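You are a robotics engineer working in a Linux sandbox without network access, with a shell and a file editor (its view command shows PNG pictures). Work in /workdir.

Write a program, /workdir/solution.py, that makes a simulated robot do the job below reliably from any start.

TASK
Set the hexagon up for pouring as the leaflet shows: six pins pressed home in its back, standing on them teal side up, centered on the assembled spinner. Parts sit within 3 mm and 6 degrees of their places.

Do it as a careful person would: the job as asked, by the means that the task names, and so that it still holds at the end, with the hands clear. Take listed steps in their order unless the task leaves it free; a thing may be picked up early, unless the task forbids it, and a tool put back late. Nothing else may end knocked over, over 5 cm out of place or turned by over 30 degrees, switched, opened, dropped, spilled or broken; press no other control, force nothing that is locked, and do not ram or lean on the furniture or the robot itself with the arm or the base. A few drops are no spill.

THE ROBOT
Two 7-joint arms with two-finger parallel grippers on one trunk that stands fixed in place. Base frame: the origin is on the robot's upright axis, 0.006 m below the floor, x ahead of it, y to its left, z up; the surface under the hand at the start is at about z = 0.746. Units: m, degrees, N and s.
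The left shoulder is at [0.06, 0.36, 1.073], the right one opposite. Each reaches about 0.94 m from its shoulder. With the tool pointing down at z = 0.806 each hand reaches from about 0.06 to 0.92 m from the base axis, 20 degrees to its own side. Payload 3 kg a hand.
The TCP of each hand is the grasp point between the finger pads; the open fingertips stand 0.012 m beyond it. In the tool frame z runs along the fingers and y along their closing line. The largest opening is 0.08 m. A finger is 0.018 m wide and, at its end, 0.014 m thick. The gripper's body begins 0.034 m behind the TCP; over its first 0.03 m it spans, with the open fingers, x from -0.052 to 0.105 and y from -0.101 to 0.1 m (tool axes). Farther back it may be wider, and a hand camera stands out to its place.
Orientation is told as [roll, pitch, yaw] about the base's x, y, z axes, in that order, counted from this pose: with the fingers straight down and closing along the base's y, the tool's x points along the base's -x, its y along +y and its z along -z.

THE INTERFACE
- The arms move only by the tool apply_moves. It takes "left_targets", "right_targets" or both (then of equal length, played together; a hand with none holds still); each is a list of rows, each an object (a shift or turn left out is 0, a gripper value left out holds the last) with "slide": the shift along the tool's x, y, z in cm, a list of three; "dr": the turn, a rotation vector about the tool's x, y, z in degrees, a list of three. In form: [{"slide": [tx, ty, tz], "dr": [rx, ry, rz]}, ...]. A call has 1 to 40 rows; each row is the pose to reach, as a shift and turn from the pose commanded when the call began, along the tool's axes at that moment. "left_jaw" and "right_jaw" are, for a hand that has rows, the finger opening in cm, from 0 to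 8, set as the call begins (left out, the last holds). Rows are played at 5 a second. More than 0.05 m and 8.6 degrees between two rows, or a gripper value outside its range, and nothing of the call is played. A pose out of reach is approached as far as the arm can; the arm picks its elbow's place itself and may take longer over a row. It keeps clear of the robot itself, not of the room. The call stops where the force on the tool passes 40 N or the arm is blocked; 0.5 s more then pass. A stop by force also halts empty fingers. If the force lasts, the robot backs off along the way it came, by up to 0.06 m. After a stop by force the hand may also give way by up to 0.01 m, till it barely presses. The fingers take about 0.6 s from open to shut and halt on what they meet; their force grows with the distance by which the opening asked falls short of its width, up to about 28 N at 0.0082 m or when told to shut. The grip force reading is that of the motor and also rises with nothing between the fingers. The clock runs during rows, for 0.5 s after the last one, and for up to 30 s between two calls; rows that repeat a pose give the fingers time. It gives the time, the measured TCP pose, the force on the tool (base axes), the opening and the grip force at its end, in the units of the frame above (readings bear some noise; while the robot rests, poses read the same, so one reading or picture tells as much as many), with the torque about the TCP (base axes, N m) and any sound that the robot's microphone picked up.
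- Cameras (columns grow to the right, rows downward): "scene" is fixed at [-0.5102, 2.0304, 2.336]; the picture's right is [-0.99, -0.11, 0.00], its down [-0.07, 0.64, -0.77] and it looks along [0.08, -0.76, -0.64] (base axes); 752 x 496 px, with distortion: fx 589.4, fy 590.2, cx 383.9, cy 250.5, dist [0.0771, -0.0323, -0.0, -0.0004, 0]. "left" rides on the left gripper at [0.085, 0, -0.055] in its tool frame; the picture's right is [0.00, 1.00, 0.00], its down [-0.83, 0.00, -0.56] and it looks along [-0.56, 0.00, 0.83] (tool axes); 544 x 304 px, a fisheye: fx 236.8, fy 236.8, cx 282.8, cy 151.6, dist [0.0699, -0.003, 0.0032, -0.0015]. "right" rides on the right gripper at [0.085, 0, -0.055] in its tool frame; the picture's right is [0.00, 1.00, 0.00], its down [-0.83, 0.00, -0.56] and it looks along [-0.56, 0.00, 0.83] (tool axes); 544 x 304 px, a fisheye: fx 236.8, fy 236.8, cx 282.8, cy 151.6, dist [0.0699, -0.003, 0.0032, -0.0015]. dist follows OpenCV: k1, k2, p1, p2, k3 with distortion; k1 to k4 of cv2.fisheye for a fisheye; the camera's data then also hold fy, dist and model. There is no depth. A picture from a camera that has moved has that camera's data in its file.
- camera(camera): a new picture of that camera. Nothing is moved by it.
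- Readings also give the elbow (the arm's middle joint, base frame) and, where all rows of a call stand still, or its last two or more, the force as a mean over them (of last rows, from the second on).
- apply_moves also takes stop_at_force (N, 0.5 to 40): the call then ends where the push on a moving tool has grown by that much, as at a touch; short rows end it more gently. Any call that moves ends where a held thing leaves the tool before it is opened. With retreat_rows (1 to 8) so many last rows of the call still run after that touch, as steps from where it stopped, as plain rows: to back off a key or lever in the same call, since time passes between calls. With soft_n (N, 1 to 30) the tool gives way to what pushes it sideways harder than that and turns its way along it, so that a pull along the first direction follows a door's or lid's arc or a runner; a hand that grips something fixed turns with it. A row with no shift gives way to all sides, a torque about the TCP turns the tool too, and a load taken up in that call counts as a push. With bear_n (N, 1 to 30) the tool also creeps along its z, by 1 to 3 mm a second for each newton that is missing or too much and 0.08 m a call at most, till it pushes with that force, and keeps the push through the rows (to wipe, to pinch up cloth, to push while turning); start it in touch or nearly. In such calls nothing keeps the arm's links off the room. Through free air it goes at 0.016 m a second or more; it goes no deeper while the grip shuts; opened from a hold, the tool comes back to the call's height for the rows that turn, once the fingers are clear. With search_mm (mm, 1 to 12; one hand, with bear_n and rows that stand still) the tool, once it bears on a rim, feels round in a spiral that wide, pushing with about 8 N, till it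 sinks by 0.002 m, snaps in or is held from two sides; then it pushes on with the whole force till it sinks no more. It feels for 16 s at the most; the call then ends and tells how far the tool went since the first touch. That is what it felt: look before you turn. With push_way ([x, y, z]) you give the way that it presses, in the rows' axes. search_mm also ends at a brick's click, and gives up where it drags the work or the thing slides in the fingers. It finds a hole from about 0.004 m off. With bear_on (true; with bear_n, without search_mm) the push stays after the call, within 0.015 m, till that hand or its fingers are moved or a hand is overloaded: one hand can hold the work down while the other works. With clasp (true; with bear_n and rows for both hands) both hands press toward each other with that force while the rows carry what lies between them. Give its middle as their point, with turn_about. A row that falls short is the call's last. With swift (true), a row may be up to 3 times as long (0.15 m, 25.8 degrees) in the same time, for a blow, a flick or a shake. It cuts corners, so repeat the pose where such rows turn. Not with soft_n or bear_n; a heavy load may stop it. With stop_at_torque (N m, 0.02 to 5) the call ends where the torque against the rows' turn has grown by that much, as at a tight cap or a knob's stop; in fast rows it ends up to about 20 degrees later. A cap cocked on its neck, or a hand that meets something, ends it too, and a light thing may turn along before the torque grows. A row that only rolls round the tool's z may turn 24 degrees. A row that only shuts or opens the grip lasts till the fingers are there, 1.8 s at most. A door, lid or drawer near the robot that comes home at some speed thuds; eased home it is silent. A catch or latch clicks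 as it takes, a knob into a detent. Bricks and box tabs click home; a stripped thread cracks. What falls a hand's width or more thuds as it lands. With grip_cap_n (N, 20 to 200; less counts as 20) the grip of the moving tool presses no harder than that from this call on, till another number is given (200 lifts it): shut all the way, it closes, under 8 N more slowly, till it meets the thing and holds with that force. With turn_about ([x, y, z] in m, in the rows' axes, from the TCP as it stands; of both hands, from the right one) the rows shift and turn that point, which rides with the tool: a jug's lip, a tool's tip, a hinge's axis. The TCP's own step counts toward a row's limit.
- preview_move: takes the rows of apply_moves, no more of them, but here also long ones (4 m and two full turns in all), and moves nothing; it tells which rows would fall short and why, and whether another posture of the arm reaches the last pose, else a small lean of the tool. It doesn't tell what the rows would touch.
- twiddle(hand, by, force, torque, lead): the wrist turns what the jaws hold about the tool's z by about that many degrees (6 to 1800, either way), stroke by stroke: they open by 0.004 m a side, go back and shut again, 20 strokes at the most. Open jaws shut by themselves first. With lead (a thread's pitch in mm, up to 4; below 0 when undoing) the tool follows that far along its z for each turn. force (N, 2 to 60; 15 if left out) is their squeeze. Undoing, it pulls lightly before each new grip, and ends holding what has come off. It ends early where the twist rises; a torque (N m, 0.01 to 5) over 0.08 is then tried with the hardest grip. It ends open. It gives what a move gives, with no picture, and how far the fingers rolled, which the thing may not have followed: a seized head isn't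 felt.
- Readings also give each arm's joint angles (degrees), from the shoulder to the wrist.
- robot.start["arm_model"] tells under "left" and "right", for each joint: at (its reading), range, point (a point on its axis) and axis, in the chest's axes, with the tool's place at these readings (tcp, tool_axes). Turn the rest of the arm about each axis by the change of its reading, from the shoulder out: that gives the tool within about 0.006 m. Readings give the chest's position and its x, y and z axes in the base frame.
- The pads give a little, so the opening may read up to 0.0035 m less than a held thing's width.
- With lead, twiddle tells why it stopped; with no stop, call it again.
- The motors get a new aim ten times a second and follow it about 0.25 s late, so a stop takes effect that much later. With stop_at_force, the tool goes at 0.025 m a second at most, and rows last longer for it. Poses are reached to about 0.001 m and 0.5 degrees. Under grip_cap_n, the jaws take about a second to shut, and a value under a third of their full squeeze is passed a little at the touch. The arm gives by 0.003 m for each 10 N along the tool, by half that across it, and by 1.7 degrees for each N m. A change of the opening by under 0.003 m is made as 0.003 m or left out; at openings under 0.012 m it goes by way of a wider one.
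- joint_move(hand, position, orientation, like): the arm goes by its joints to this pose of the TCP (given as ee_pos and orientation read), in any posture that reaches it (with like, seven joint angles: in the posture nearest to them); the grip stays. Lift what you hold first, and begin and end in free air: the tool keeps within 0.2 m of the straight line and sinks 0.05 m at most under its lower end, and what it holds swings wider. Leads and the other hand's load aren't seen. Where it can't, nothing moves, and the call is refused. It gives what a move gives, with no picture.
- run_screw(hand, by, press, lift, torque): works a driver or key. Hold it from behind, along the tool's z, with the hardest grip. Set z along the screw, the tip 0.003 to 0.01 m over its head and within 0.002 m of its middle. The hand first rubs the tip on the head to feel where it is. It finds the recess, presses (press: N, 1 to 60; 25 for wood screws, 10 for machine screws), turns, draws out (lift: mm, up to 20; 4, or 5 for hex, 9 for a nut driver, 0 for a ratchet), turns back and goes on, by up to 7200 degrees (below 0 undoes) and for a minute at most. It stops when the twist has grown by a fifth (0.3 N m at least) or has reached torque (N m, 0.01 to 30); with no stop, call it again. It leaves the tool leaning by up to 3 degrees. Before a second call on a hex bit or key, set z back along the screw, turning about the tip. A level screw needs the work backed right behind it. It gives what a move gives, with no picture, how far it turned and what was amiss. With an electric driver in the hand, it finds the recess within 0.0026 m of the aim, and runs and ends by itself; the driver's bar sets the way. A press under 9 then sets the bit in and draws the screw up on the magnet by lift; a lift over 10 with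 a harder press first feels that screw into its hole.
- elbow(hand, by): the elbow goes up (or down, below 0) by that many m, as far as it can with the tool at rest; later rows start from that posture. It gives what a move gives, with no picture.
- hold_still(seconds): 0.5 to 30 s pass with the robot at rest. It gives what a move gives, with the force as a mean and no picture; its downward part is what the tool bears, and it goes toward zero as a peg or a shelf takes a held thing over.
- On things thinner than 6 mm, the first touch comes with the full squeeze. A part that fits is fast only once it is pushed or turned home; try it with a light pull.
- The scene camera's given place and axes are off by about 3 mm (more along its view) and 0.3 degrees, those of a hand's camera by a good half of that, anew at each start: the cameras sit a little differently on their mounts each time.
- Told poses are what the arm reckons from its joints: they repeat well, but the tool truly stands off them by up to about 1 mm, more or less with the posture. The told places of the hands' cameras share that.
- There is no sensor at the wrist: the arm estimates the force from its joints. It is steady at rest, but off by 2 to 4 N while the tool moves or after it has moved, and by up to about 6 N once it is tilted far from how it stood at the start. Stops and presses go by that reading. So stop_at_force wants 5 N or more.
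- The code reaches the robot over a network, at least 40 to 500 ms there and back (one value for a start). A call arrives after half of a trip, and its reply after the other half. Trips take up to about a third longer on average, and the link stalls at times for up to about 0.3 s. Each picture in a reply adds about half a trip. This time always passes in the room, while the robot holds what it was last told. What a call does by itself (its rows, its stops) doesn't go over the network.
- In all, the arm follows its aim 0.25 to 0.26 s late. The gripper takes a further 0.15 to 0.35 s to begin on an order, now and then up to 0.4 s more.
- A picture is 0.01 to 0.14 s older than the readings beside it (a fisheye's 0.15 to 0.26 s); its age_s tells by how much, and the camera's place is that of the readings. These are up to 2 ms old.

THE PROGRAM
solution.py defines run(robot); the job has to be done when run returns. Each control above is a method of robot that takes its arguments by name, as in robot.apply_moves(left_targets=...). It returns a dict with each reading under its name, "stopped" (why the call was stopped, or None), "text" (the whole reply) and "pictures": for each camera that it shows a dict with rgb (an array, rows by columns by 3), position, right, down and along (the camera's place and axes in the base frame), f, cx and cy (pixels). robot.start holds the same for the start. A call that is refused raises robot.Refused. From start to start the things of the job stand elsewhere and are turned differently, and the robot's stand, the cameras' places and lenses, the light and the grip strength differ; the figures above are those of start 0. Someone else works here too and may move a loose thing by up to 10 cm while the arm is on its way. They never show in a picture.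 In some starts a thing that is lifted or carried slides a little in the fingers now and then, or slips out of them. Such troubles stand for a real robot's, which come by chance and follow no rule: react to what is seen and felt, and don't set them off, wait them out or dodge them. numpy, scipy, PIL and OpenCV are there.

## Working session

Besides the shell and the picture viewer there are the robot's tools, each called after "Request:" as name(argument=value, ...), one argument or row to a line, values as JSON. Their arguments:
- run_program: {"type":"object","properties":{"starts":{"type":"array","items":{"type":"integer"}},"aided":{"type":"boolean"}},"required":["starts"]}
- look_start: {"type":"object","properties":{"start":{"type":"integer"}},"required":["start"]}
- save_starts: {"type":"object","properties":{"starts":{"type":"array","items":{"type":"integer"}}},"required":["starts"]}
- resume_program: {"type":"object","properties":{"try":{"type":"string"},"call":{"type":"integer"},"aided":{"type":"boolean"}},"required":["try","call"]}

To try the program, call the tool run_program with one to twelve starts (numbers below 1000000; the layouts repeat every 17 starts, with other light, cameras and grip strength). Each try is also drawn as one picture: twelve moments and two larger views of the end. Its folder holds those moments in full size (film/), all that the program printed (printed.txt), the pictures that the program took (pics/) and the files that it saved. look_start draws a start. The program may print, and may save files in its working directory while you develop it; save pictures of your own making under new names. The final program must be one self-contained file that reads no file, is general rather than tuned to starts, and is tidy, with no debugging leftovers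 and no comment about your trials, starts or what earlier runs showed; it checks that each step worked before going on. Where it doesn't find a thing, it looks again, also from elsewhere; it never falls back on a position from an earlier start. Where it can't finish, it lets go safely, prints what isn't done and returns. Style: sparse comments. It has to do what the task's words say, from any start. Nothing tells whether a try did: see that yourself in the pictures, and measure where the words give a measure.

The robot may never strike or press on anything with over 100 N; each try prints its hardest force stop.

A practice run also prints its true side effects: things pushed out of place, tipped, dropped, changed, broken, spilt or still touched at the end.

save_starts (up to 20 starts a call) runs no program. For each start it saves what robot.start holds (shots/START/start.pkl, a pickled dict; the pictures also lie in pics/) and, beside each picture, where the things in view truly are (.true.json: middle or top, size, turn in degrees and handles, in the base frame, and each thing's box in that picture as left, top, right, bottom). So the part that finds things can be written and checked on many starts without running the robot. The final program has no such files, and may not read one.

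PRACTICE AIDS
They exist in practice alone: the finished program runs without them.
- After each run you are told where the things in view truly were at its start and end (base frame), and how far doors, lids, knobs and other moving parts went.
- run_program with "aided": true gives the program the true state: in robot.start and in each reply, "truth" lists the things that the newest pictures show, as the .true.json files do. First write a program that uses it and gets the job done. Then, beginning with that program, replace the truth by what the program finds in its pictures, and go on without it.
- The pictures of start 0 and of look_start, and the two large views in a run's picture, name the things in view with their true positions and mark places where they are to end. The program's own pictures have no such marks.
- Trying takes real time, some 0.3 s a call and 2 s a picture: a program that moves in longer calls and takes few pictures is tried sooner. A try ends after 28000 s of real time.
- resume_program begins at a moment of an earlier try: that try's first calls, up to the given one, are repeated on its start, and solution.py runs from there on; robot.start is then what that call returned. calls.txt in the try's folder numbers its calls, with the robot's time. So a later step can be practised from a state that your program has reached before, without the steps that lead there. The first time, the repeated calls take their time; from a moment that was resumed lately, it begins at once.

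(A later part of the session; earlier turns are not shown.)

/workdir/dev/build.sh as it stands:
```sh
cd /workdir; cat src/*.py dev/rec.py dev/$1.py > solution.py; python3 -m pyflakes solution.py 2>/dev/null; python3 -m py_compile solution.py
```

```bash
cd /workdir && cat src/g_spinner.py src/h_stand.py src/i_run.py dev/rec.py dev/full.py
```

```text
# ---------------------------------------------------------------- the spinner

SEAT = {"disc": 47.2, "platter": 52.0}
LOOSELY = dict(rise=4, tilt=4)


def above_seat(bench, name, part):
    return (part.p[2] - bench.top) / MM - SEAT[name] * bench.scale


def knob_grips(disc):
    return [(disc.at((KNOB - 1.5) * UP), disc.R @ rpy(0, pitch, yaw), 0.1 * abs(pitch))
            for pitch in (0, -20, 20) for yaw in range(0, 360, 20)]


def rim_grips(platter):
    """Pinches across the rim, leaning by about as much as the platter sags in them."""
    grips = []
    for lean, bite, cost in ((9, 8.0, 0), (0, 6.5, 6)):
        for out in heading(np.arange(0, 360, 15)):
            along = turn(np.cross(UP, out), lean) @ -UP
            c = platter.at(out * (PLATTER_R - PLATTER_WALL / 2 - 0.5) + UP * PLATTER_RIM + along * bite)
            for side in (1, -1):
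                R = platter.R @ axes(along, side * np.cross(UP, out))
                grips.append((c - TIPS * R[:, 2], R, cost))
    return grips


def placing(held, R, c):
    """The pose, turned like R, in which a held part lies level with its middle at c."""
    R = levelling(R @ held.R[:, 2]) @ R
    return c - R @ held.p, R


def plan_transfer(bench, name, hands, grips, opening, target):
    """The hand, its grip and its turn at the target that have the most room, with little turning in between."""
    part, best = bench.parts[name], (-np.inf, None)
    spins = vec(0, 30, -30, 60, -60, 90, -90)
    for hand in hands:
        for p, R, cost in grips:
            first = bench.best_pose(hand, [(p, R)], opening, [name], enough=15)[1]
            first -= cost + 0.02 * abs(wrist_turn(hand, p, R)) + 10 * apart(p, SHOULDER[hand])
            if first + 15 > best[0]:
                poses = [placing(part.in_tool((p, R)), turn(UP, a) @ R, target) for a in spins]
                costs = [0.03 * abs(a) + 0.02 * abs(wrist_turn(hand, *pose)) + 10 * apart(pose[0], SHOULDER[hand])
                         for a, pose in zip(spins, poses)]
                end, second = bench.best_pose(hand, poses, opening, [name, "foot", "disc"], np.array(costs), enough=15)
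                if first + second > best[0]:
                    best = first + second, (hand, (p, R), end[1])
    if best[1] is None:
        raise Trouble(f"the {name} can't be got at")
    return best[1]


def look_at_held(bench, hand, held):
    """Measures how a part sits in the hand, where it may have sagged or slid; returns it in the room as well."""
    view = bench.rig.look(hand)
    expected, (p, R) = held.in_room(view.tool), view.tool
    best = expected.fitted([view], (8, 6, 4, 3, 2), **LOOSELY)
    for S in [turn(axis, sign * a) for a in (5, 10, 15) for axis in R.T for sign in (1, -1)]:
        if best.share > 0.75:
            break
        best = max(best, expected.turned(S, p).fitted([view], (8, 6, 4, 3, 2), **LOOSELY), key=lambda part: part.share)
    log("in hand", np.round((best.p - expected.p) / MM, 1), round(tilt_of(best.R[:, 2]), 1), round(best.share, 2), bench.rig.opening(hand))
    if best.share < 0.5 or not bench.holds(hand):
        raise Trouble("the part is no longer held properly")
    return best.in_tool(view.tool), best


def seat(bench, name, hand, held, R, target):
    """Lines a held part up over its post and lowers it, a little to one side or another if it does not go on."""
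    over = target + 0.023 * UP
    for offset in [ORIGIN, *heading(vec(0, 180, 60, 240, 120, 300)) * 1.2 * MM, ORIGIN]:
        for _ in range(4):
            bench.go_exactly(hand, *placing(held, R, over + offset), step=0.01, about=held.p, rest=2)
            held, part = look_at_held(bench, hand, held)
            if norm(part.p - over - offset) < 1.5 * MM and tilt_of(part.R[:, 2]) < 1.2:
                break
        p, R = placing(held, R, target + offset)
        bench.go_exactly(hand, p + 0.021 * UP, R, step=0.005)
        bench.lower(hand, p + 0.009 * UP, force=6)
        held, part = look_at_held(bench, hand, held)
        log("entered?", offset / MM, np.round((part.p - target) / MM, 1), round(tilt_of(part.R[:, 2]), 1))
        if above_seat(bench, name, part) < 14:
            bench.lower(hand, p, force=6)
            return held
    raise Trouble(f"the {name} does not go on")


def press_hub(bench, name, hand):
    """Presses a part that sticks on its post down, with a fingertip on either side of the knob."""
    part = bench.parts[name]
    yaws, costs = yaws_of(hand, part.p)
    poses = [(part.p + TIPS * UP, down(yaw)) for yaw in yaws]
    pose = bench.best_pose(hand, poses, 0.04, [name, "disc", "foot"], 0.02 * costs, enough=15)[0]
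    if pose is None:
        raise Trouble(f"the {name} can't be pressed down")
    bench.fly(hand, pose[0] + 0.025 * UP, pose[1], 0.04, under=0)
    bench.lower(hand, pose[0] - (above_seat(bench, name, part) + 2) * MM * UP, force=10)
    bench.step_by(hand, 0.05 * UP, step=0.015, rest=0)
    bench.parts[name] = part.turned(levelling(part.R[:, 2]), part.p)
    bench.parts[name].p[2] = bench.top + SEAT[name] * MM * bench.scale


def mount(bench, name, base, grips_of, opening, widths):
    """Sets the disc on the foot's spindle, or the platter on the disc's knob."""
    def plan(hands):
        target = at_height(bench.parts[base].p, bench.top + SEAT[name] * MM * bench.scale)
        return target, *plan_transfer(bench, name, hands, grips_of(bench.parts[name]), opening, target)

    pressed = False
    for _ in range(6):
        part = bench.parts[name]
        on_post = apart(part.p, bench.parts[base].p) < 0.02
        hand = min(HANDS, key=lambda h: apart(part.p, SHOULDER[h]) + 0.12 * (h == "right"))
        if not on_post:
            hand = plan(HANDS)[1]
            bench.refind(base, hand, slant=0)
        part = bench.refind(name, hand, slant=14 * on_post, **LOOSELY if on_post or name == "platter" else {})[0]
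        high, tilt = above_seat(bench, name, part), tilt_of(part.R[:, 2])
        log("seated?", name, round(high, 1), round(tilt, 1), np.round((part.p - bench.parts[base].p) / MM, 1))
        if apart(part.p, bench.parts[base].p) < 0.02:
            if abs(high) < 2 and tilt < 2.5:
                return
            if 0 < high < 14 and tilt < 8 and not pressed:
                press_hub(bench, name, hand)
                pressed = True
                continue
        target, hand, grip, R = plan([hand])
        bench.pick(hand, grip, opening, widths, name=name)
        held = part.in_tool(bench.rig.pose(hand))
        height = target[2] + 0.03
        bench.step_by(hand, UP * max(height - part.p[2], 0.02), step=0.008, rest=2)
        held, part = look_at_held(bench, hand, held)
        stops = [(bench.rig.aim[hand][1], part.p), (R, target)]
        bench.go(hand, [placing(held, Q, at_height(c, height)) for Q, c in stops], step=0.015, about=held.p, rest=0)
        held = seat(bench, name, hand, held, R, target)
        bench.parts[name] = held.in_room(bench.rig.pose(hand))
        bench.release(hand, opening)
        bench.step_by(hand, -0.03 * bench.rig.aim[hand][1][:, 2], step=0.015, rest=0)
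    raise Trouble(f"the {name} is not seated")


def mount_disc(bench):
    mount(bench, "disc", "foot", knob_grips, 0.046, (0.02, 0.03))


def mount_platter(bench):
    mount(bench, "platter", "disc", rim_grips, 0.014, (0.0015, 0.009))


# ---------------------------------------------------------------- standing the hexagon up

ACROSS, AHEAD = vec(0, -1, 0), vec(1, 0, 0)
HANDOVER_LEAN = 55
BITE, FINGER = 0.014, 0.014


def roll(bench, hand, x):
    """Rolls a hand that lies level until its x points that way, with the camera passing over the top."""
    p, R = bench.rig.aim[hand]
    side = np.cross(R[:, 2], UP)
    by = np.degrees(np.arctan2(x @ side, x[2]) - np.arctan2(R[:, 0] @ side, R[2, 0]))
    bench.follow(hand, [(p, turn(R[:, 2], a) @ R) for a in np.linspace(0, by, int(abs(by) / 6) + 2)[1:]])


def lift_hexagon(bench):
    """The right hand lifts the hexagon; returns it in the tool's frame."""
    panel, platter = bench.refind("hexagon", "right")[0], bench.parts["platter"]
    grips = pin_grips(panel)[::2]
    costs = np.array([0.02 * abs(wrist_turn("right", *grip)) + 10 * apart(grip[0], SHOULDER["right"]) for grip in grips])
    grip = bench.best_pose("right", grips, BY_PIN["opening"], ["hexagon"], costs, enough=8)[0]
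    if grip is None:
        raise Trouble("the hexagon can't be got at")
    bench.pick("right", grip, name="hexagon", **BY_PIN)
    held = panel.in_tool(bench.rig.pose("right"))
    # Where the platter overhangs it, it has to come out sideways first.
    out = unit(at_height(panel.p - platter.p, 0)) * max(0.0, 0.216 * bench.scale - apart(panel.p, platter.p))
    steps = [0.006 * UP, 0.006 * UP + out, 0.09 * UP + out] if panel.p[2] < platter.p[2] - 0.02 else [0.07 * UP]
    bench.go("right", [(grip[0] + d, grip[1]) for d in steps], step=0.012, rest=0)
    return held


def turn_over(bench, held):
    """The left hand takes the edge of the hexagon, which hangs from the right one; returns its face in that hand."""
    rig, mm = bench.rig, MM * bench.scale
    middle, lean = vec(0.54, 0, bench.top + 0.19), turn(ACROSS, HANDOVER_LEAN)
    inside, level = held.at(-THICK / 2 * UP), axes(-UP, ACROSS)
    bench.go("right", [(middle - R @ inside, R) for R in (level, lean @ level)], step=0.02, about=inside, rest=2)
    bench.fly("left", middle - 0.16 * ACROSS, axes(ACROSS, UP), 0.05, rest=0)
    roll(bench, "left", lean @ AHEAD)
    back = look_at_held(bench, "right", held)[1]
    way = max(BAR_WAYS @ back.R.T, key=lambda side: side @ ACROSS)
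    log("hanging", np.round((back.at(-THICK / 2 * UP) - middle) / MM, 1), np.round(way @ lean, 3), np.round(back.R[:, 2] @ lean, 3))
    REC.tr("panel"), log(back.at(-THICK / 2 * UP))
    p, R = back.at(-THICK / 2 * UP) - way * (APOTHEM * mm - BITE + TIPS), axes(way, np.cross(back.R[:, 2], way))
    if norm(back.p - middle) > 0.035 or R[:, 0] @ lean @ AHEAD < 0.94:
        raise Trouble("the hexagon hangs askew")
    bench.go_exactly("left", p - 0.025 * way, R, step=0.02)
    if not bench.holds("right") or bench.lower("left", p) > 3 * MM:
        raise Trouble("the left hand can't get at the hexagon's edge")
    face = Part(SHAPES["face"], back.at(-THICK * UP), back.R @ np.diag([1, -1, -1]), bench.scale).in_tool(rig.pose("left"))
    if not 0.007 < bench.shut("left", lambda: set_down(bench, face), squeeze=0.004) < 0.02 or rig.snaps < 6:
        bench.release("left", 0.05)
        raise Trouble("the left hand did not get the hexagon's edge")
    snap("both")
    bench.release("right", BY_PIN["opening"])
    del bench.parts["hexagon"]
    p, R = rig.aim["right"]
    bench.step_by("right", -0.03 * R[:, 2], step=0.01, rest=0)
    bench.go("right", [(p + 0.12 * ACROSS - 0.08 * R[:, 2], R), (middle + 0.22 * ACROSS + 0.14 * UP, down(0))], rest=0)
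    roll(bench, "left", -AHEAD)
    snap("rolled")
    return face


def measure_face(bench, face):
    """Looks with the right hand at how the hexagon sits in the left one."""
    expected, views = face.in_room(bench.rig.pose("left")), []
    for d in (-0.035, 0.025):
        bench.go("right", [eye(expected.p + d * AHEAD, 0.21, 0, 0)], jaw=0.08, rest=2)
        views.append(bench.rig.look("right"))
    bench.park("right")
    guesses = [expected, Plan(views, expected.p[2]).search(expected.shape, bench.scale)]
    seen = max((guess.fitted(views, (10, 7, 5, 3, 2), rise=5, tilt=5) for guess in guesses), key=lambda part: part.share)
    log("face in hand", np.round((seen.p - expected.p) / MM, 1), np.round(seen.R[:, 2], 3), round(wrap(bearing(seen.R[:, 0]), 60), 1), round(seen.share, 2))
    REC.tr("panel"), log(seen.at(-THICK / 2 * UP))
    if seen.share < 0.55 or not bench.holds("left"):
        raise Trouble("the hexagon is not in the left hand")
    return seen.in_tool(bench.rig.pose("left"))


def setting_down(bench, face, way):
    """The left hand's poses: with the far pins on the platter, with the near edge on its lower finger, and clear."""
    platter, mm = bench.parts["platter"], MM * bench.scale
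    axis = np.cross(UP, way)
    p, R = placing(face, axes(way, -axis), platter.p + (THICK + STILT) * mm * UP)
    stood = face.in_room((p, R))
    pivot = platter.p + way * (((stood.at(HOLE_PLACES) - platter.p) @ way).max() + 5.8 * mm)
    near = face.R @ BAR_WAYS[(BAR_WAYS @ face.R[2]).argmin()]
    edge = (APOTHEM * mm + near @ face.p) / near[2]
    contact = vec(0, -0.025 * np.sign(R[2, 1]), edge)
    S, steep = turn(axis, 15), turn(axis, 45) @ R
    drop = (TIPS - edge + FINGER) * np.sqrt(0.5) + 1.5 * MM - STILT * mm
    q = at_height(p + edge * R[:, 2] - 5 * MM * way, platter.p[2] + STILT * mm + max(drop, 0)) - steep @ contact
    return [(pivot + S @ (p - pivot), S @ R), (q, steep), (q - (max(drop, 0) + 1.5 * MM) * way, steep)], contact


def set_down(bench, face):
    """The gripper is too wide to lay the hexagon level: it tips it on to its far pins, then lets it slide off a finger."""
    rig, platter = bench.rig, bench.parts["platter"]

    def room(plan):
        gap = bench.hand_clearance(plan[0], 0.05, ["platter", "disc", "foot", "face"]).min()
        return min(gap, 10) + 100 * all(in_reach("left", *pose) for pose in plan[0])

    ways = heading(bearing(platter.p - SHOULDER["left"]) - vec(50, 35, 65, 20, 80))
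    ((p, R), tipped, clear), contact = max((setting_down(bench, face, way) for way in ways), key=room)
    bench.work_with("left")
    if face.in_room(rig.aim["left"]).R[2, 2] < 0.9:
        roll(bench, "left", -AHEAD)
    bench.go("left", [(p + 0.06 * UP, R)], step=0.02, rest=0)
    bench.go_exactly("left", p + 0.012 * UP, R, step=0.01)
    bench.lower("left", p - 2 * MM * UP)
    bench.parts["face"] = Part(face.shape, platter.p + (THICK + STILT) * MM * bench.scale * UP,
                               face.in_room(placing(face, R, ORIGIN)).R, bench.scale)
    snap("tilted")
    bench.release("left", 0.028)
    rig.grip("left", 0.05)
    snap("50")
    bench.go("left", [tipped], step=0.005, about=contact)
    snap("tipped")
    bench.go("left", [clear], step=0.003)
    bench.step_by("left", -0.04 * clear[1][:, 2], step=0.006, rest=0)
    bench.step_by("left", 0.06 * UP, rest=0)
    snap("away")


def nudge(bench, face, off):
    """Pushes on one of the hexagon's sides with shut fingertips, to take out most of the offset."""
    sides = sorted(BAR_WAYS @ face.R.T, key=lambda side: -side @ off)
    for side in unit(np.array(sides[:2]) * vec(1, 1, 0)):
        p = face.p + side * (APOTHEM * MM * bench.scale + 9.3 * MM)
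        poses = [(p, axes(-UP, sign * side)) for sign in (-1, 1)]
        for hand in sorted(HANDS, key=lambda h: apart(p, SHOULDER[h]) + 0.12 * (h == "right")):
            costs = np.array([0.01 * abs(wrist_turn(hand, *pose)) for pose in poses])
            pose = bench.best_pose(hand, [(q + 0.005 * side, R) for q, R in poses], 0, ["face"], costs, enough=10)[0]
            if pose:
                bench.work_with(hand)
                bench.fly(hand, pose[0] + 0.025 * UP, pose[1], jaw=0, under=0)
                bench.go_exactly(hand, *pose, step=0.008)
                bench.lower(hand, p - side * (side @ off))
                bench.step_by(hand, 0.006 * side, step=0.004, rest=0)
                bench.step_by(hand, 0.04 * UP, step=0.02, rest=0)
                face.p = face.p - side * (side @ off)
                return
    raise Trouble("the hexagon's side can't be got at")


def centre_hexagon(bench):
    for _ in range(8):
        platter = bench.parts["platter"]
        hand = min(HANDS, key=lambda h: apart(platter.p, SHOULDER[h]) + 0.12 * (h == "right"))
        face, views = bench.refind("face", hand, slant=0, **LOOSELY)
        rim = Part(SHAPES["rim"], platter.at(PLATTER_RIM * UP), platter.R, bench.scale).fitted(views)
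        if rim.share > 0.5:
            platter.p = at_height(rim.p, platter.p[2])
        off = at_height(face.p - platter.p, 0)
        high = (face.p[2] - platter.p[2]) / MM - (THICK + STILT) * bench.scale
        log("centred?", np.round(off / MM, 1), round(high, 1), round(tilt_of(face.R[:, 2]), 1), round(face.share, 2), "rim", round(rim.share, 2), platter.p)
        REC.tr("panel"), REC.tr("platter")
        if norm(off) < 1.3 * MM:
            if abs(high) > 3 or tilt_of(face.R[:, 2]) > 3:
                raise Trouble("the hexagon does not stand level on its pins")
            return
        nudge(bench, face, off)
    raise Trouble("the hexagon is not centred")


def stand_hexagon(bench):
    if "face" not in bench.parts:
        bench.refind("platter", "left", slant=0)
        face = turn_over(bench, lift_hexagon(bench))
        set_down(bench, measure_face(bench, face))
    centre_hexagon(bench)


# ---------------------------------------------------------------- the job

STEPS = {Bench.survey: "finding the parts", set_pins: "pressing the six pins home",
         mount_disc: "setting the disc on the foot", mount_platter: "setting the platter on the disc",
         stand_hexagon: "standing the hexagon on the platter's middle"}


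def run(robot):
    bench, todo, patience = Bench(robot), list(STEPS), 8
    while todo and patience:
        try:
            todo[0](bench)
            checkpoint(bench, todo[0].__name__)
            todo.pop(0)
        except (Trouble, robot.Refused) as trouble:
            print(f"While {STEPS[todo[0]]}: {trouble}")
            log("TROUBLE", trouble)
            patience -= 1
            bench.clear_hands()
            checkpoint(bench, f"trouble{patience}")
    bench.clear_hands()
    if todo:
        print("Not done: " + "; ".join(STEPS[step] for step in todo))


import pickle as _pickle, traceback as _tb, builtins as _b
class Recorder:
    def __init__(s, robot):
        s._r=robot; s.start=robot.start; s.Refused=robot.Refused; s.n=0; s.t=0; s.truth=robot.start.get('truth',[]); s.f=open('rec.pkl','wb'); s._dump('start',{},robot.start)
    def _dump(s,name,kw,r):
        if isinstance(r,dict):
            r=dict(r)
            if r.get('pictures'): r['pictures']={c:{**p,'rgb':cv2.imencode('.png',p['rgb'])[1]} for c,p in r['pictures'].items()} if name in('camera','start') else None
        _pickle.dump((name,kw,r),s.f); s.f.flush()
    def __getattr__(s,name):
        def call(**kw):
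            s.n+=1
            if s.n>LIMIT: raise RuntimeError('call limit')
            try: r=getattr(s._r,name)(**kw)
            except s.Refused as e:
                s._dump(name,kw,'REFUSED '+str(e)); log('REFUSED',name,e); raise
            s._dump(name,kw,r); s.t=r.get('time',s.t)
            if name=='camera': s.truth=r.get('truth',[])
            if r.get('stopped'): log('   stopped:',r['stopped'][:150])
            for l in r['text'].split('\n'):
                if name!='camera' and ('heard' in l or 'out of reach' in l) and l.strip()!='heard: snap': log('   text:',l[:200])
            return r
        return call
    def tr(s,name,near=None,say=True):
        L=[t for t in s.truth if t['name'].endswith(name) and 'centre' in t]
        if near is not None: L.sort(key=lambda t:np.linalg.norm(np.array(t['centre'])-near))
        if L:
            if say: log('   TRUTH',name,L[0]['centre'],L[0].get('yaw'),L[0].get('tilt'),L[0].get('foot_top_z'))
            return L[0]
_logf=open('log.txt','w') if __name__!='__offline__' else None
REC=None
LIMIT=800
np.set_printoptions(suppress=True,linewidth=200,precision=4)
def log(*a): _b.print('[%d %.0fs]'%(REC.n,REC.t) if REC else '',*a,file=_logf,flush=True)
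def checkpoint(bench,tag):
    d={k:v for k,v in bench.__dict__.items() if k not in('rig','parts','pins','held')}; d['snaps']=bench.rig.snaps
    d['parts']={n:([k for k,s in SHAPES.items() if s is p.shape][0],p.p,p.R,p.scale) for n,p in bench.parts.items()}
    d['pins']=[(p.c,p.n,p.scale,p.miss) for p in bench.pins]; d['mount']=bench.rig.mount; d['call']=REC.n
    d['at']=np.r_[bench.rig.pose('left')[0],bench.rig.pose('right')[0],REC.t]
    _pickle.dump(d,open('state_%s.pkl'%tag,'wb')); log('CHECKPOINT',tag)
def restore(bench,blob):
    import base64; d=_pickle.loads(base64.b64decode(blob))
    bench.rig.mount=d.pop('mount'); bench.rig.snaps=d.pop('snaps',6); bench.parts={n:Part(SHAPES[v[0]],*v[1:]) for n,v in d.pop('parts').items()}; bench.pins=[Pin(*p) for p in d.pop('pins')]
    bench.__dict__.update(d)
SNAP=False
def snap(tag):
    if not SNAP: return
    REC.camera(camera='left'); T=list(REC.truth); REC.camera(camera='scene'); T=max(T,REC.truth,key=lambda T:sum(t['name'].endswith(('pin','panel')) for t in T))
    P=[t for t in T if t['name'].endswith('panel')]; Q=[t for t in T if t['name'].endswith('platter')]
    log('SNAP',tag,[(t['centre'],t['yaw'],t['tilt']) for t in P+Q],
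        ' '.join('%.0f/%s'%(1000*norm(np.array(t['centre'])-P[0]['centre']),t['tilt']) for t in T if t['name'].endswith('pin')) if P else '')

_run=run
def run(robot):
    global REC
    REC=Recorder(robot)
    try: _run(REC)
    except Exception: log(_tb.format_exc())
    log('END')
```

```bash
cd /workdir && cat dev/ed.py dev/show.py dev/jq.py dev/pics.py dev/w2.py dev/mk.sh dev/ex16.py dev/lib.py; ls runs dev
```

```text
def sub(f,a,b):
    f='/workdir/src/'+f; s=open(f).read(); assert s.count(a)==1,(f,a,s.count(a)); open(f,'w').write(s.replace(a,b))
def between(f,a,b,new):
    f='/workdir/src/'+f; s=open(f).read(); i=s.index(a); j=s.index(b,i) if b else len(s); open(f,'w').write(s[:i]+new+s[j:])
import sys
exec(open('/workdir/dev/lib.py').read())
d=sys.argv[1]; R=records(d)
for rng in sys.argv[2:]:
    h={'l':'left','r':'right'}[rng[0]]; a,b=map(int,rng[1:].split('-'))
    for n in range(a,b+1):
        name,kw,r=R[n]
        if name=='camera': print(n,'camera',kw['camera']); continue
        if not isinstance(r,dict) or h+'_ee_pos' not in r: print(n,name,str(r)[:200]); continue
        T=kw.get(h+'_targets')
        print(n,len(T) if T else '-',np.round(T[-1]['slide'],2) if T else '',{k:round(v,2) for k,v in kw.items() if 'targets' not in k},r[h+'_ee_pos'],r[h+'_orientation'],'F',r[h+'_wrist_force'],'op',r[h+'_opening'],r[h+'_gripper_force'],(r['stopped'] or '')[:90], 'SNAP'*('snap' in r['text']))
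    print()
exec(open('/workdir/dev/lib.py').read())
R=records(sys.argv[1])
for rng in sys.argv[2:]:
    h={'l':'left','r':'right'}[rng[0]]; a,b=map(int,rng[1:].split('-')); last=None
    for n in range(a,b+1):
        name,kw,r=R[n]
        if isinstance(r,dict) and h+'_ee_pos' in r:
            q=vec(*r[h+'_joint angles'])
            msg=[l[l.find('('):][:110] for l in r['text'].split('\n') if 'out of reach' in l]
            if last is None or np.abs(q-last).max()>6 or msg: print(n,name[:5],len(kw.get(h+'_targets',[])),np.round(r[h+'_ee_pos'],2),np.round(r[h+'_orientation']).astype(int),np.round(q).astype(int),np.round(r[h+'_elbow'],2),*msg); last=q
    print()
exec(open('/workdir/dev/lib.py').read())
R=records(sys.argv[1]); ims=[]
for n in map(int,sys.argv[2].split(',')):
    name,kw,r=R[n]; im=r['pictures'][kw['camera']]['rgb'].copy(); cv2.putText(im,str(n),(5,20),0,0.6,(255,255,0),1); ims.append(im)
mont('m.png',ims,int(sys.argv[3]) if len(sys.argv)>3 else 2)
exec(open('/workdir/dev/lib.py').read())
d=sys.argv[1]; a,b=map(int,sys.argv[2].split('-'))
R=records(d); last=None
for n,(name,kw,r) in enumerate(R):
    if a<=n<=b and name=='camera':
        T=r.get('truth',[])
        P=[t for t in T if t['name'].endswith('panel')]
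        s='%s | '%([(t['centre'],t['yaw'],t['tilt']) for t in P],)+' '.join('%s/%s'%(np.round(np.array(t['centre'])*1000).astype(int),t['tilt']) for t in T if t['name'].endswith('pin'))
        if s!=last: print(n,kw['camera'][0],s)
        last=s
# usage: sh dev/mk.sh exN STATEFILE
cd /workdir; sh dev/build.sh $1; echo "BLOB='$(base64 -w0 $2)'" >> solution.py

def run(robot):
    global REC,SNAP
    REC=Recorder(robot); bench=Bench(REC); restore(bench,BLOB); rig=bench.rig; rig.snaps=6; SNAP=True
    try:
        stand_hexagon(bench)
        for h in HANDS: bench.park(h)
    except Exception: log(_tb.format_exc())
import sys,pickle,glob,os,time,json
for f in sorted(glob.glob('/workdir/src/*.py')): exec(compile(open(f).read(),f,'exec'))
def records(d):
    f=open(d+'/rec.pkl','rb'); out=[]
    while True:
        try: name,kw,r=pickle.load(f)
        except (EOFError,pickle.UnpicklingError): return out
        if isinstance(r,dict) and r.get('pictures'):
            for p in r['pictures'].values(): p['rgb']=cv2.imdecode(p['rgb'],1)
        out.append((name,kw,r))
def views(d,mount=None):
    out=[]; last=None
    for n,(name,kw,r) in enumerate(records(d)):
        if isinstance(r,dict) and 'left_ee_pos' in r: last=r
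        if name=='camera' and kw['camera']!='scene':
            h=kw['camera']; v=View(r['pictures'][h],np.zeros(6) if mount is None else mount[h])
            v.hand=h; v.tool=(vec(*last[h+'_ee_pos']),rpy(*last[h+'_orientation'])); v.opening=last[h+'_opening']; v.truth=r.get('truth',[]); v.n=n
            if 'mask_fingers' in globals(): mask_fingers(v)
            out.append(v)
    return out
def truth(V,name):
    for v in V:
        for t in v.truth:
            if t['name'].endswith(name) and 'centre' in t: return t
def save(f,im): cv2.imwrite(f,np.ascontiguousarray(np.clip(im,0,255).astype(np.uint8)[:,:,::-1]))
def mont(f,ims,cols):
    ims=[np.dstack([i]*3) if i.ndim==2 else i for i in ims]
    h=max(i.shape[0] for i in ims); w=max(i.shape[1] for i in ims); M=np.zeros((h*(-(-len(ims)//cols)),w*cols,3))
    for k,i in enumerate(ims): M[h*(k//cols):h*(k//cols)+i.shape[0],w*(k%cols):w*(k%cols)+i.shape[1]]=i
    save(f,M)
def crop(v,P,r=30,z=5,im=None):
    uv=v.project(P); a=(np.arange(2*r*z)+.5)/z-r; A,B=np.meshgrid(a+uv[0],a+uv[1])
    return cv2.remap(v.rgb if im is None else im.astype(np.float32),A.astype(np.float32),B.astype(np.float32),cv2.INTER_CUBIC)
np.set_printoptions(suppress=True,linewidth=200,precision=3)
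dev:
base.py
build.sh
drift.py
ed.py
ex1.py
ex10.py
ex11.py
ex12.py
ex13.py
ex14.py
ex15.py
ex16.py
ex17.py
ex18.py
ex2.py
ex3.py
ex4.py
ex5.py
ex6.py
ex7.py
ex8.py
ex9.py
full.py
ik.py
jq.py
lay.py
lib.py
mk.sh
mont.py
mot.py
mounts.pkl
mounts.txt
pics.py
pins.pkl
rec.py
scenes.pkl
show.py
src_bak1
src_old
t1.py
t10.py
t11.py
t2.py
t3.py
t4.py
t5.py
t6.py
t7.py
t8.py
t9.py
t_cal.py
t_cal2.py
tools.py
u1.py
u2.py
u3.py
u4.py
u5.py
u6.py
u7.py
u8.py
u9.py
v1.py
w1.py
w2.py
w3.py
w4.py
w5.py

runs:
002_start1
003_start0
004_start0
005_start0
006_start0
007_start0
007_start1
007_start7
008_start0
008_start1
008_start7
009_start0
010_start18
010_start20
010_start26
010_start27
010_start29
010_start31
010_start32
010_start33
011_start18
012_start26
012_start33
013_start26
013_start33
014_start19
014_start21
014_start22
014_start23
014_start24
014_start25
014_start28
014_start30
015_start0
016_start0
017_start0
017_start18
018_start18
019_start0
019_start24
020_start0
020_start18
020_start24
021_start24
022_start18
023_start18
024_start18
025_start18
026_start35
026_start36
026_start37
027_start0
```

```bash
cd /workdir && sh dev/build.sh full; python3 dev/show.py runs/026_start36 r150-160 r211-220; cat runs/026_start36/printed.txt | tail -20; cat dev/ik.py; nproc
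```

```text
150 2 [-0.   -0.    0.15] {} [0.5559, -0.2963, 0.7899] [0.3, 0.1, 52.3] F [-3.9, -0.1, 13.5] op 0.0122 28.1  
151 2 [-0.   -0.    0.15] {} [0.5558, -0.2965, 0.7893] [0.3, 0.1, 52.3] F [-4.6, 0.0, 16.0] op 0.0122 27.7  
152 2 [-0.   -0.    0.15] {} [0.5559, -0.2966, 0.7888] [0.3, 0.1, 52.3] F [-5.2, 0.0, 18.8] op 0.0122 27.8  
153 2 [-0.   -0.    0.15] {} [0.5566, -0.2961, 0.7877] [0.2, 0.0, 52.3] F [-4.7, 0.5, 21.2] op 0.0122 27.8  
154 2 [-0.   -0.    0.15] {} [0.5559, -0.2959, 0.7842] [0.1, 0.0, 52.3] F [-2.8, -0.2, 16.8] op 0.0122 28.3  
155 2 [-0.   -0.    0.15] {} [0.5561, -0.296, 0.7836] [0.1, 0.1, 52.3] F [-5.3, -0.9, 18.6] op 0.0122 27.7  SNAP
156 4 [-0.03 -0.01 -0.64] {} [0.556, -0.2959, 0.7841] [0.0, 0.0, 52.2] F [-0.1, -0.6, 3.0] op 0.0122 28.2  
157 4 [0. 0. 0.] {'right_jaw': 2.4} [0.5558, -0.2958, 0.7839] [0.0, 0.1, 52.2] F [-0.3, -0.2, 2.8] op 0.0239 0.0 stopped in row 1 (right hand): the force on the tool passed its limit at 42 N (the reading 
158 4 [ 0.01  0.   -3.  ] {} [0.5559, -0.2962, 0.8142] [0.0, 0.0, 52.2] F [0.3, -0.6, 1.2] op 0.0241 0.2  
159 15 [ 30.47  -3.88 -23.56] {} [0.4009, -0.5603, 1.0497] [0.0, -0.1, 0.3] F [0.4, -0.6, 1.2] op 0.0241 0.1  
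160 -  {'left_jaw': 5.0} [0.4011, -0.5601, 1.0497] [0.0, -0.1, -0.2] F [-0.6, -0.9, 1.3] op 0.0241 0.1  

211 4 [0.  0.  0.8] {'stop_at_force': 8} [0.501, -0.3581, 0.7907] [0.0, 0.1, 44.9] F [-0.3, -1.2, 7.7] op 0.0123 28.0  
212 4 [0.  0.  0.3] {} [0.5011, -0.3579, 0.7898] [0.0, 0.1, 44.9] F [-1.6, -0.9, 12.7] op 0.0123 28.2  
213 2 [0.   0.   0.15] {} [0.5011, -0.3579, 0.7892] [0.0, 0.1, 44.9] F [-2.6, -1.3, 15.6] op 0.0123 28.1  
214 2 [0.   0.   0.15] {} [0.5011, -0.358, 0.7871] [0.0, 0.1, 44.9] F [-2.2, -1.4, 13.9] op 0.0123 27.9  
215 2 [0.   0.   0.15] {} [0.501, -0.358, 0.7849] [0.0, 0.0, 44.9] F [-2.3, -0.9, 13.3] op 0.0123 28.0  SNAP
216 2 [ 0.04  0.04 -0.34] {} [0.5008, -0.358, 0.7848] [0.0, 0.1, 44.9] F [0.8, -1.1, 1.0] op 0.0123 27.9  
217 4 [0. 0. 0.] {'right_jaw': 2.4} [0.5007, -0.3581, 0.7853] [0.0, 0.1, 44.9] F [1.3, -0.8, 0.5] op 0.0243 0.1  
218 4 [ 0.  0. -3.] {} [0.5007, -0.3578, 0.7856] [0.0, 0.1, 44.9] F [0.9, -0.7, -0.1] op 0.0243 0.1 stopped in row 1 (right hand): the force on the tool passed its limit at 40 N (the reading 
219 -  {} [0.5008, -0.3578, 0.7858] [0.0, 0.1, 44.9] F [0.8, -0.8, 0.6] op 0.0243 0.0  
220 2 [-0.01 -0.01 -0.02] {} [0.5007, -0.3579, 0.7858] [0.0, 0.1, 44.9] F [0.2, -0.7, 0.6] op 0.0243 0.1  

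While pressing the six pins home: the right hand was stopped: stopped in row 1 (right hand): the force on the tool passed its limit at 40 N (the readings are from after the stop); the commanded pose is now the measured one
exec(open('/workdir/dev/lib.py').read())
S=pickle.load(open('/workdir/shots/0/start.pkl','rb')); AM=S['arm_model']; CH=vec(0,0,1.073)
def fk(h,q):
    m=AM[h]; R=np.eye(3); t=np.zeros(3); ax=[]; pt=[]
    for i in range(7):
        a=R@vec(*m['axis'][i]); p=R@vec(*m['point'][i])+t; ax.append(a); pt.append(p+CH)
        Q=turn(a,q[i]-m['at'][i]); R=Q@R; t=Q@(t-p)+p
    return R@vec(*m['tcp'])+t+CH, R@np.array(m['tool_axes']).T, np.array(ax), np.array(pt)
def ik(h,q,p,R,it=12):
    lo,hi=np.array(AM[h]['range']).T; mid=(lo+hi)/2; q=np.array(q,float)
    for _ in range(it):
        P,Q,ax,pt=fk(h,q); e=np.r_[p-P,0.3*Rotation.from_matrix(R@Q.T).as_rotvec()]
        J=np.vstack([np.cross(ax,P-pt).T,0.3*ax.T]); Ji=J.T@np.linalg.inv(J@J.T+1e-4*np.eye(6))
        g=-((q-mid)/(hi-lo)*2)**7*0.03; g[[0,2]]-=0.0001*q[[0,2]]
        q=np.clip(q+np.degrees(Ji@e+(np.eye(7)-Ji@J)@g),lo,hi)
    P,Q,_,pt=fk(h,q); return q,norm(p-P)*1000+angle_between(R,Q),pt[3]
class G(Rig):
    def __init__(s): s.aim=dict(PARK)
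Q0={'left':[-5,-25,-15,148,-6,57,-25],'right':[-30,-26,0,149,0,57,-29]}
def trace(h,poses):
    g=G(); q=ik(h,Q0[h],*PARK[h],60)[0]; out=[]; lo,hi=np.array(AM[h]['range']).T; worst=99; err=0
    for pose in poses:
        for p,R in g.line(h,*pose): q,e,el=ik(h,q,p,R,6); worst=min(worst,np.minimum(q-lo,hi-q).min()); err=max(err,e)
        g.aim[h]=pose; out.append(np.round(q).astype(int).tolist())
    return round(worst),round(err,1),out
if __name__=='__main__':
    print(AM['right']['range'],AM['right']['axis'][6])
    for c in (vec(0.5,0,0.95),vec(0.55,0,0.95)):
      for phi in (-90,-70):
        for beta in (0,30,45,60):
            way=heading(phi); fwd=heading(phi+90); T=turn(way,beta)
            L=T@axes(way,fwd); Lf=axes(way,-fwd); pl=c-0.083*way
            print(c,phi,beta,'L',trace('left',[(pl,L),(pl,Lf)]))
            for s in (1,-1): print('      R',s,trace('right',[(c+0.072*way,axes(-UP,-s*fwd)),(c+0.072*way,T@axes(-UP,-s*fwd))]))
2
```

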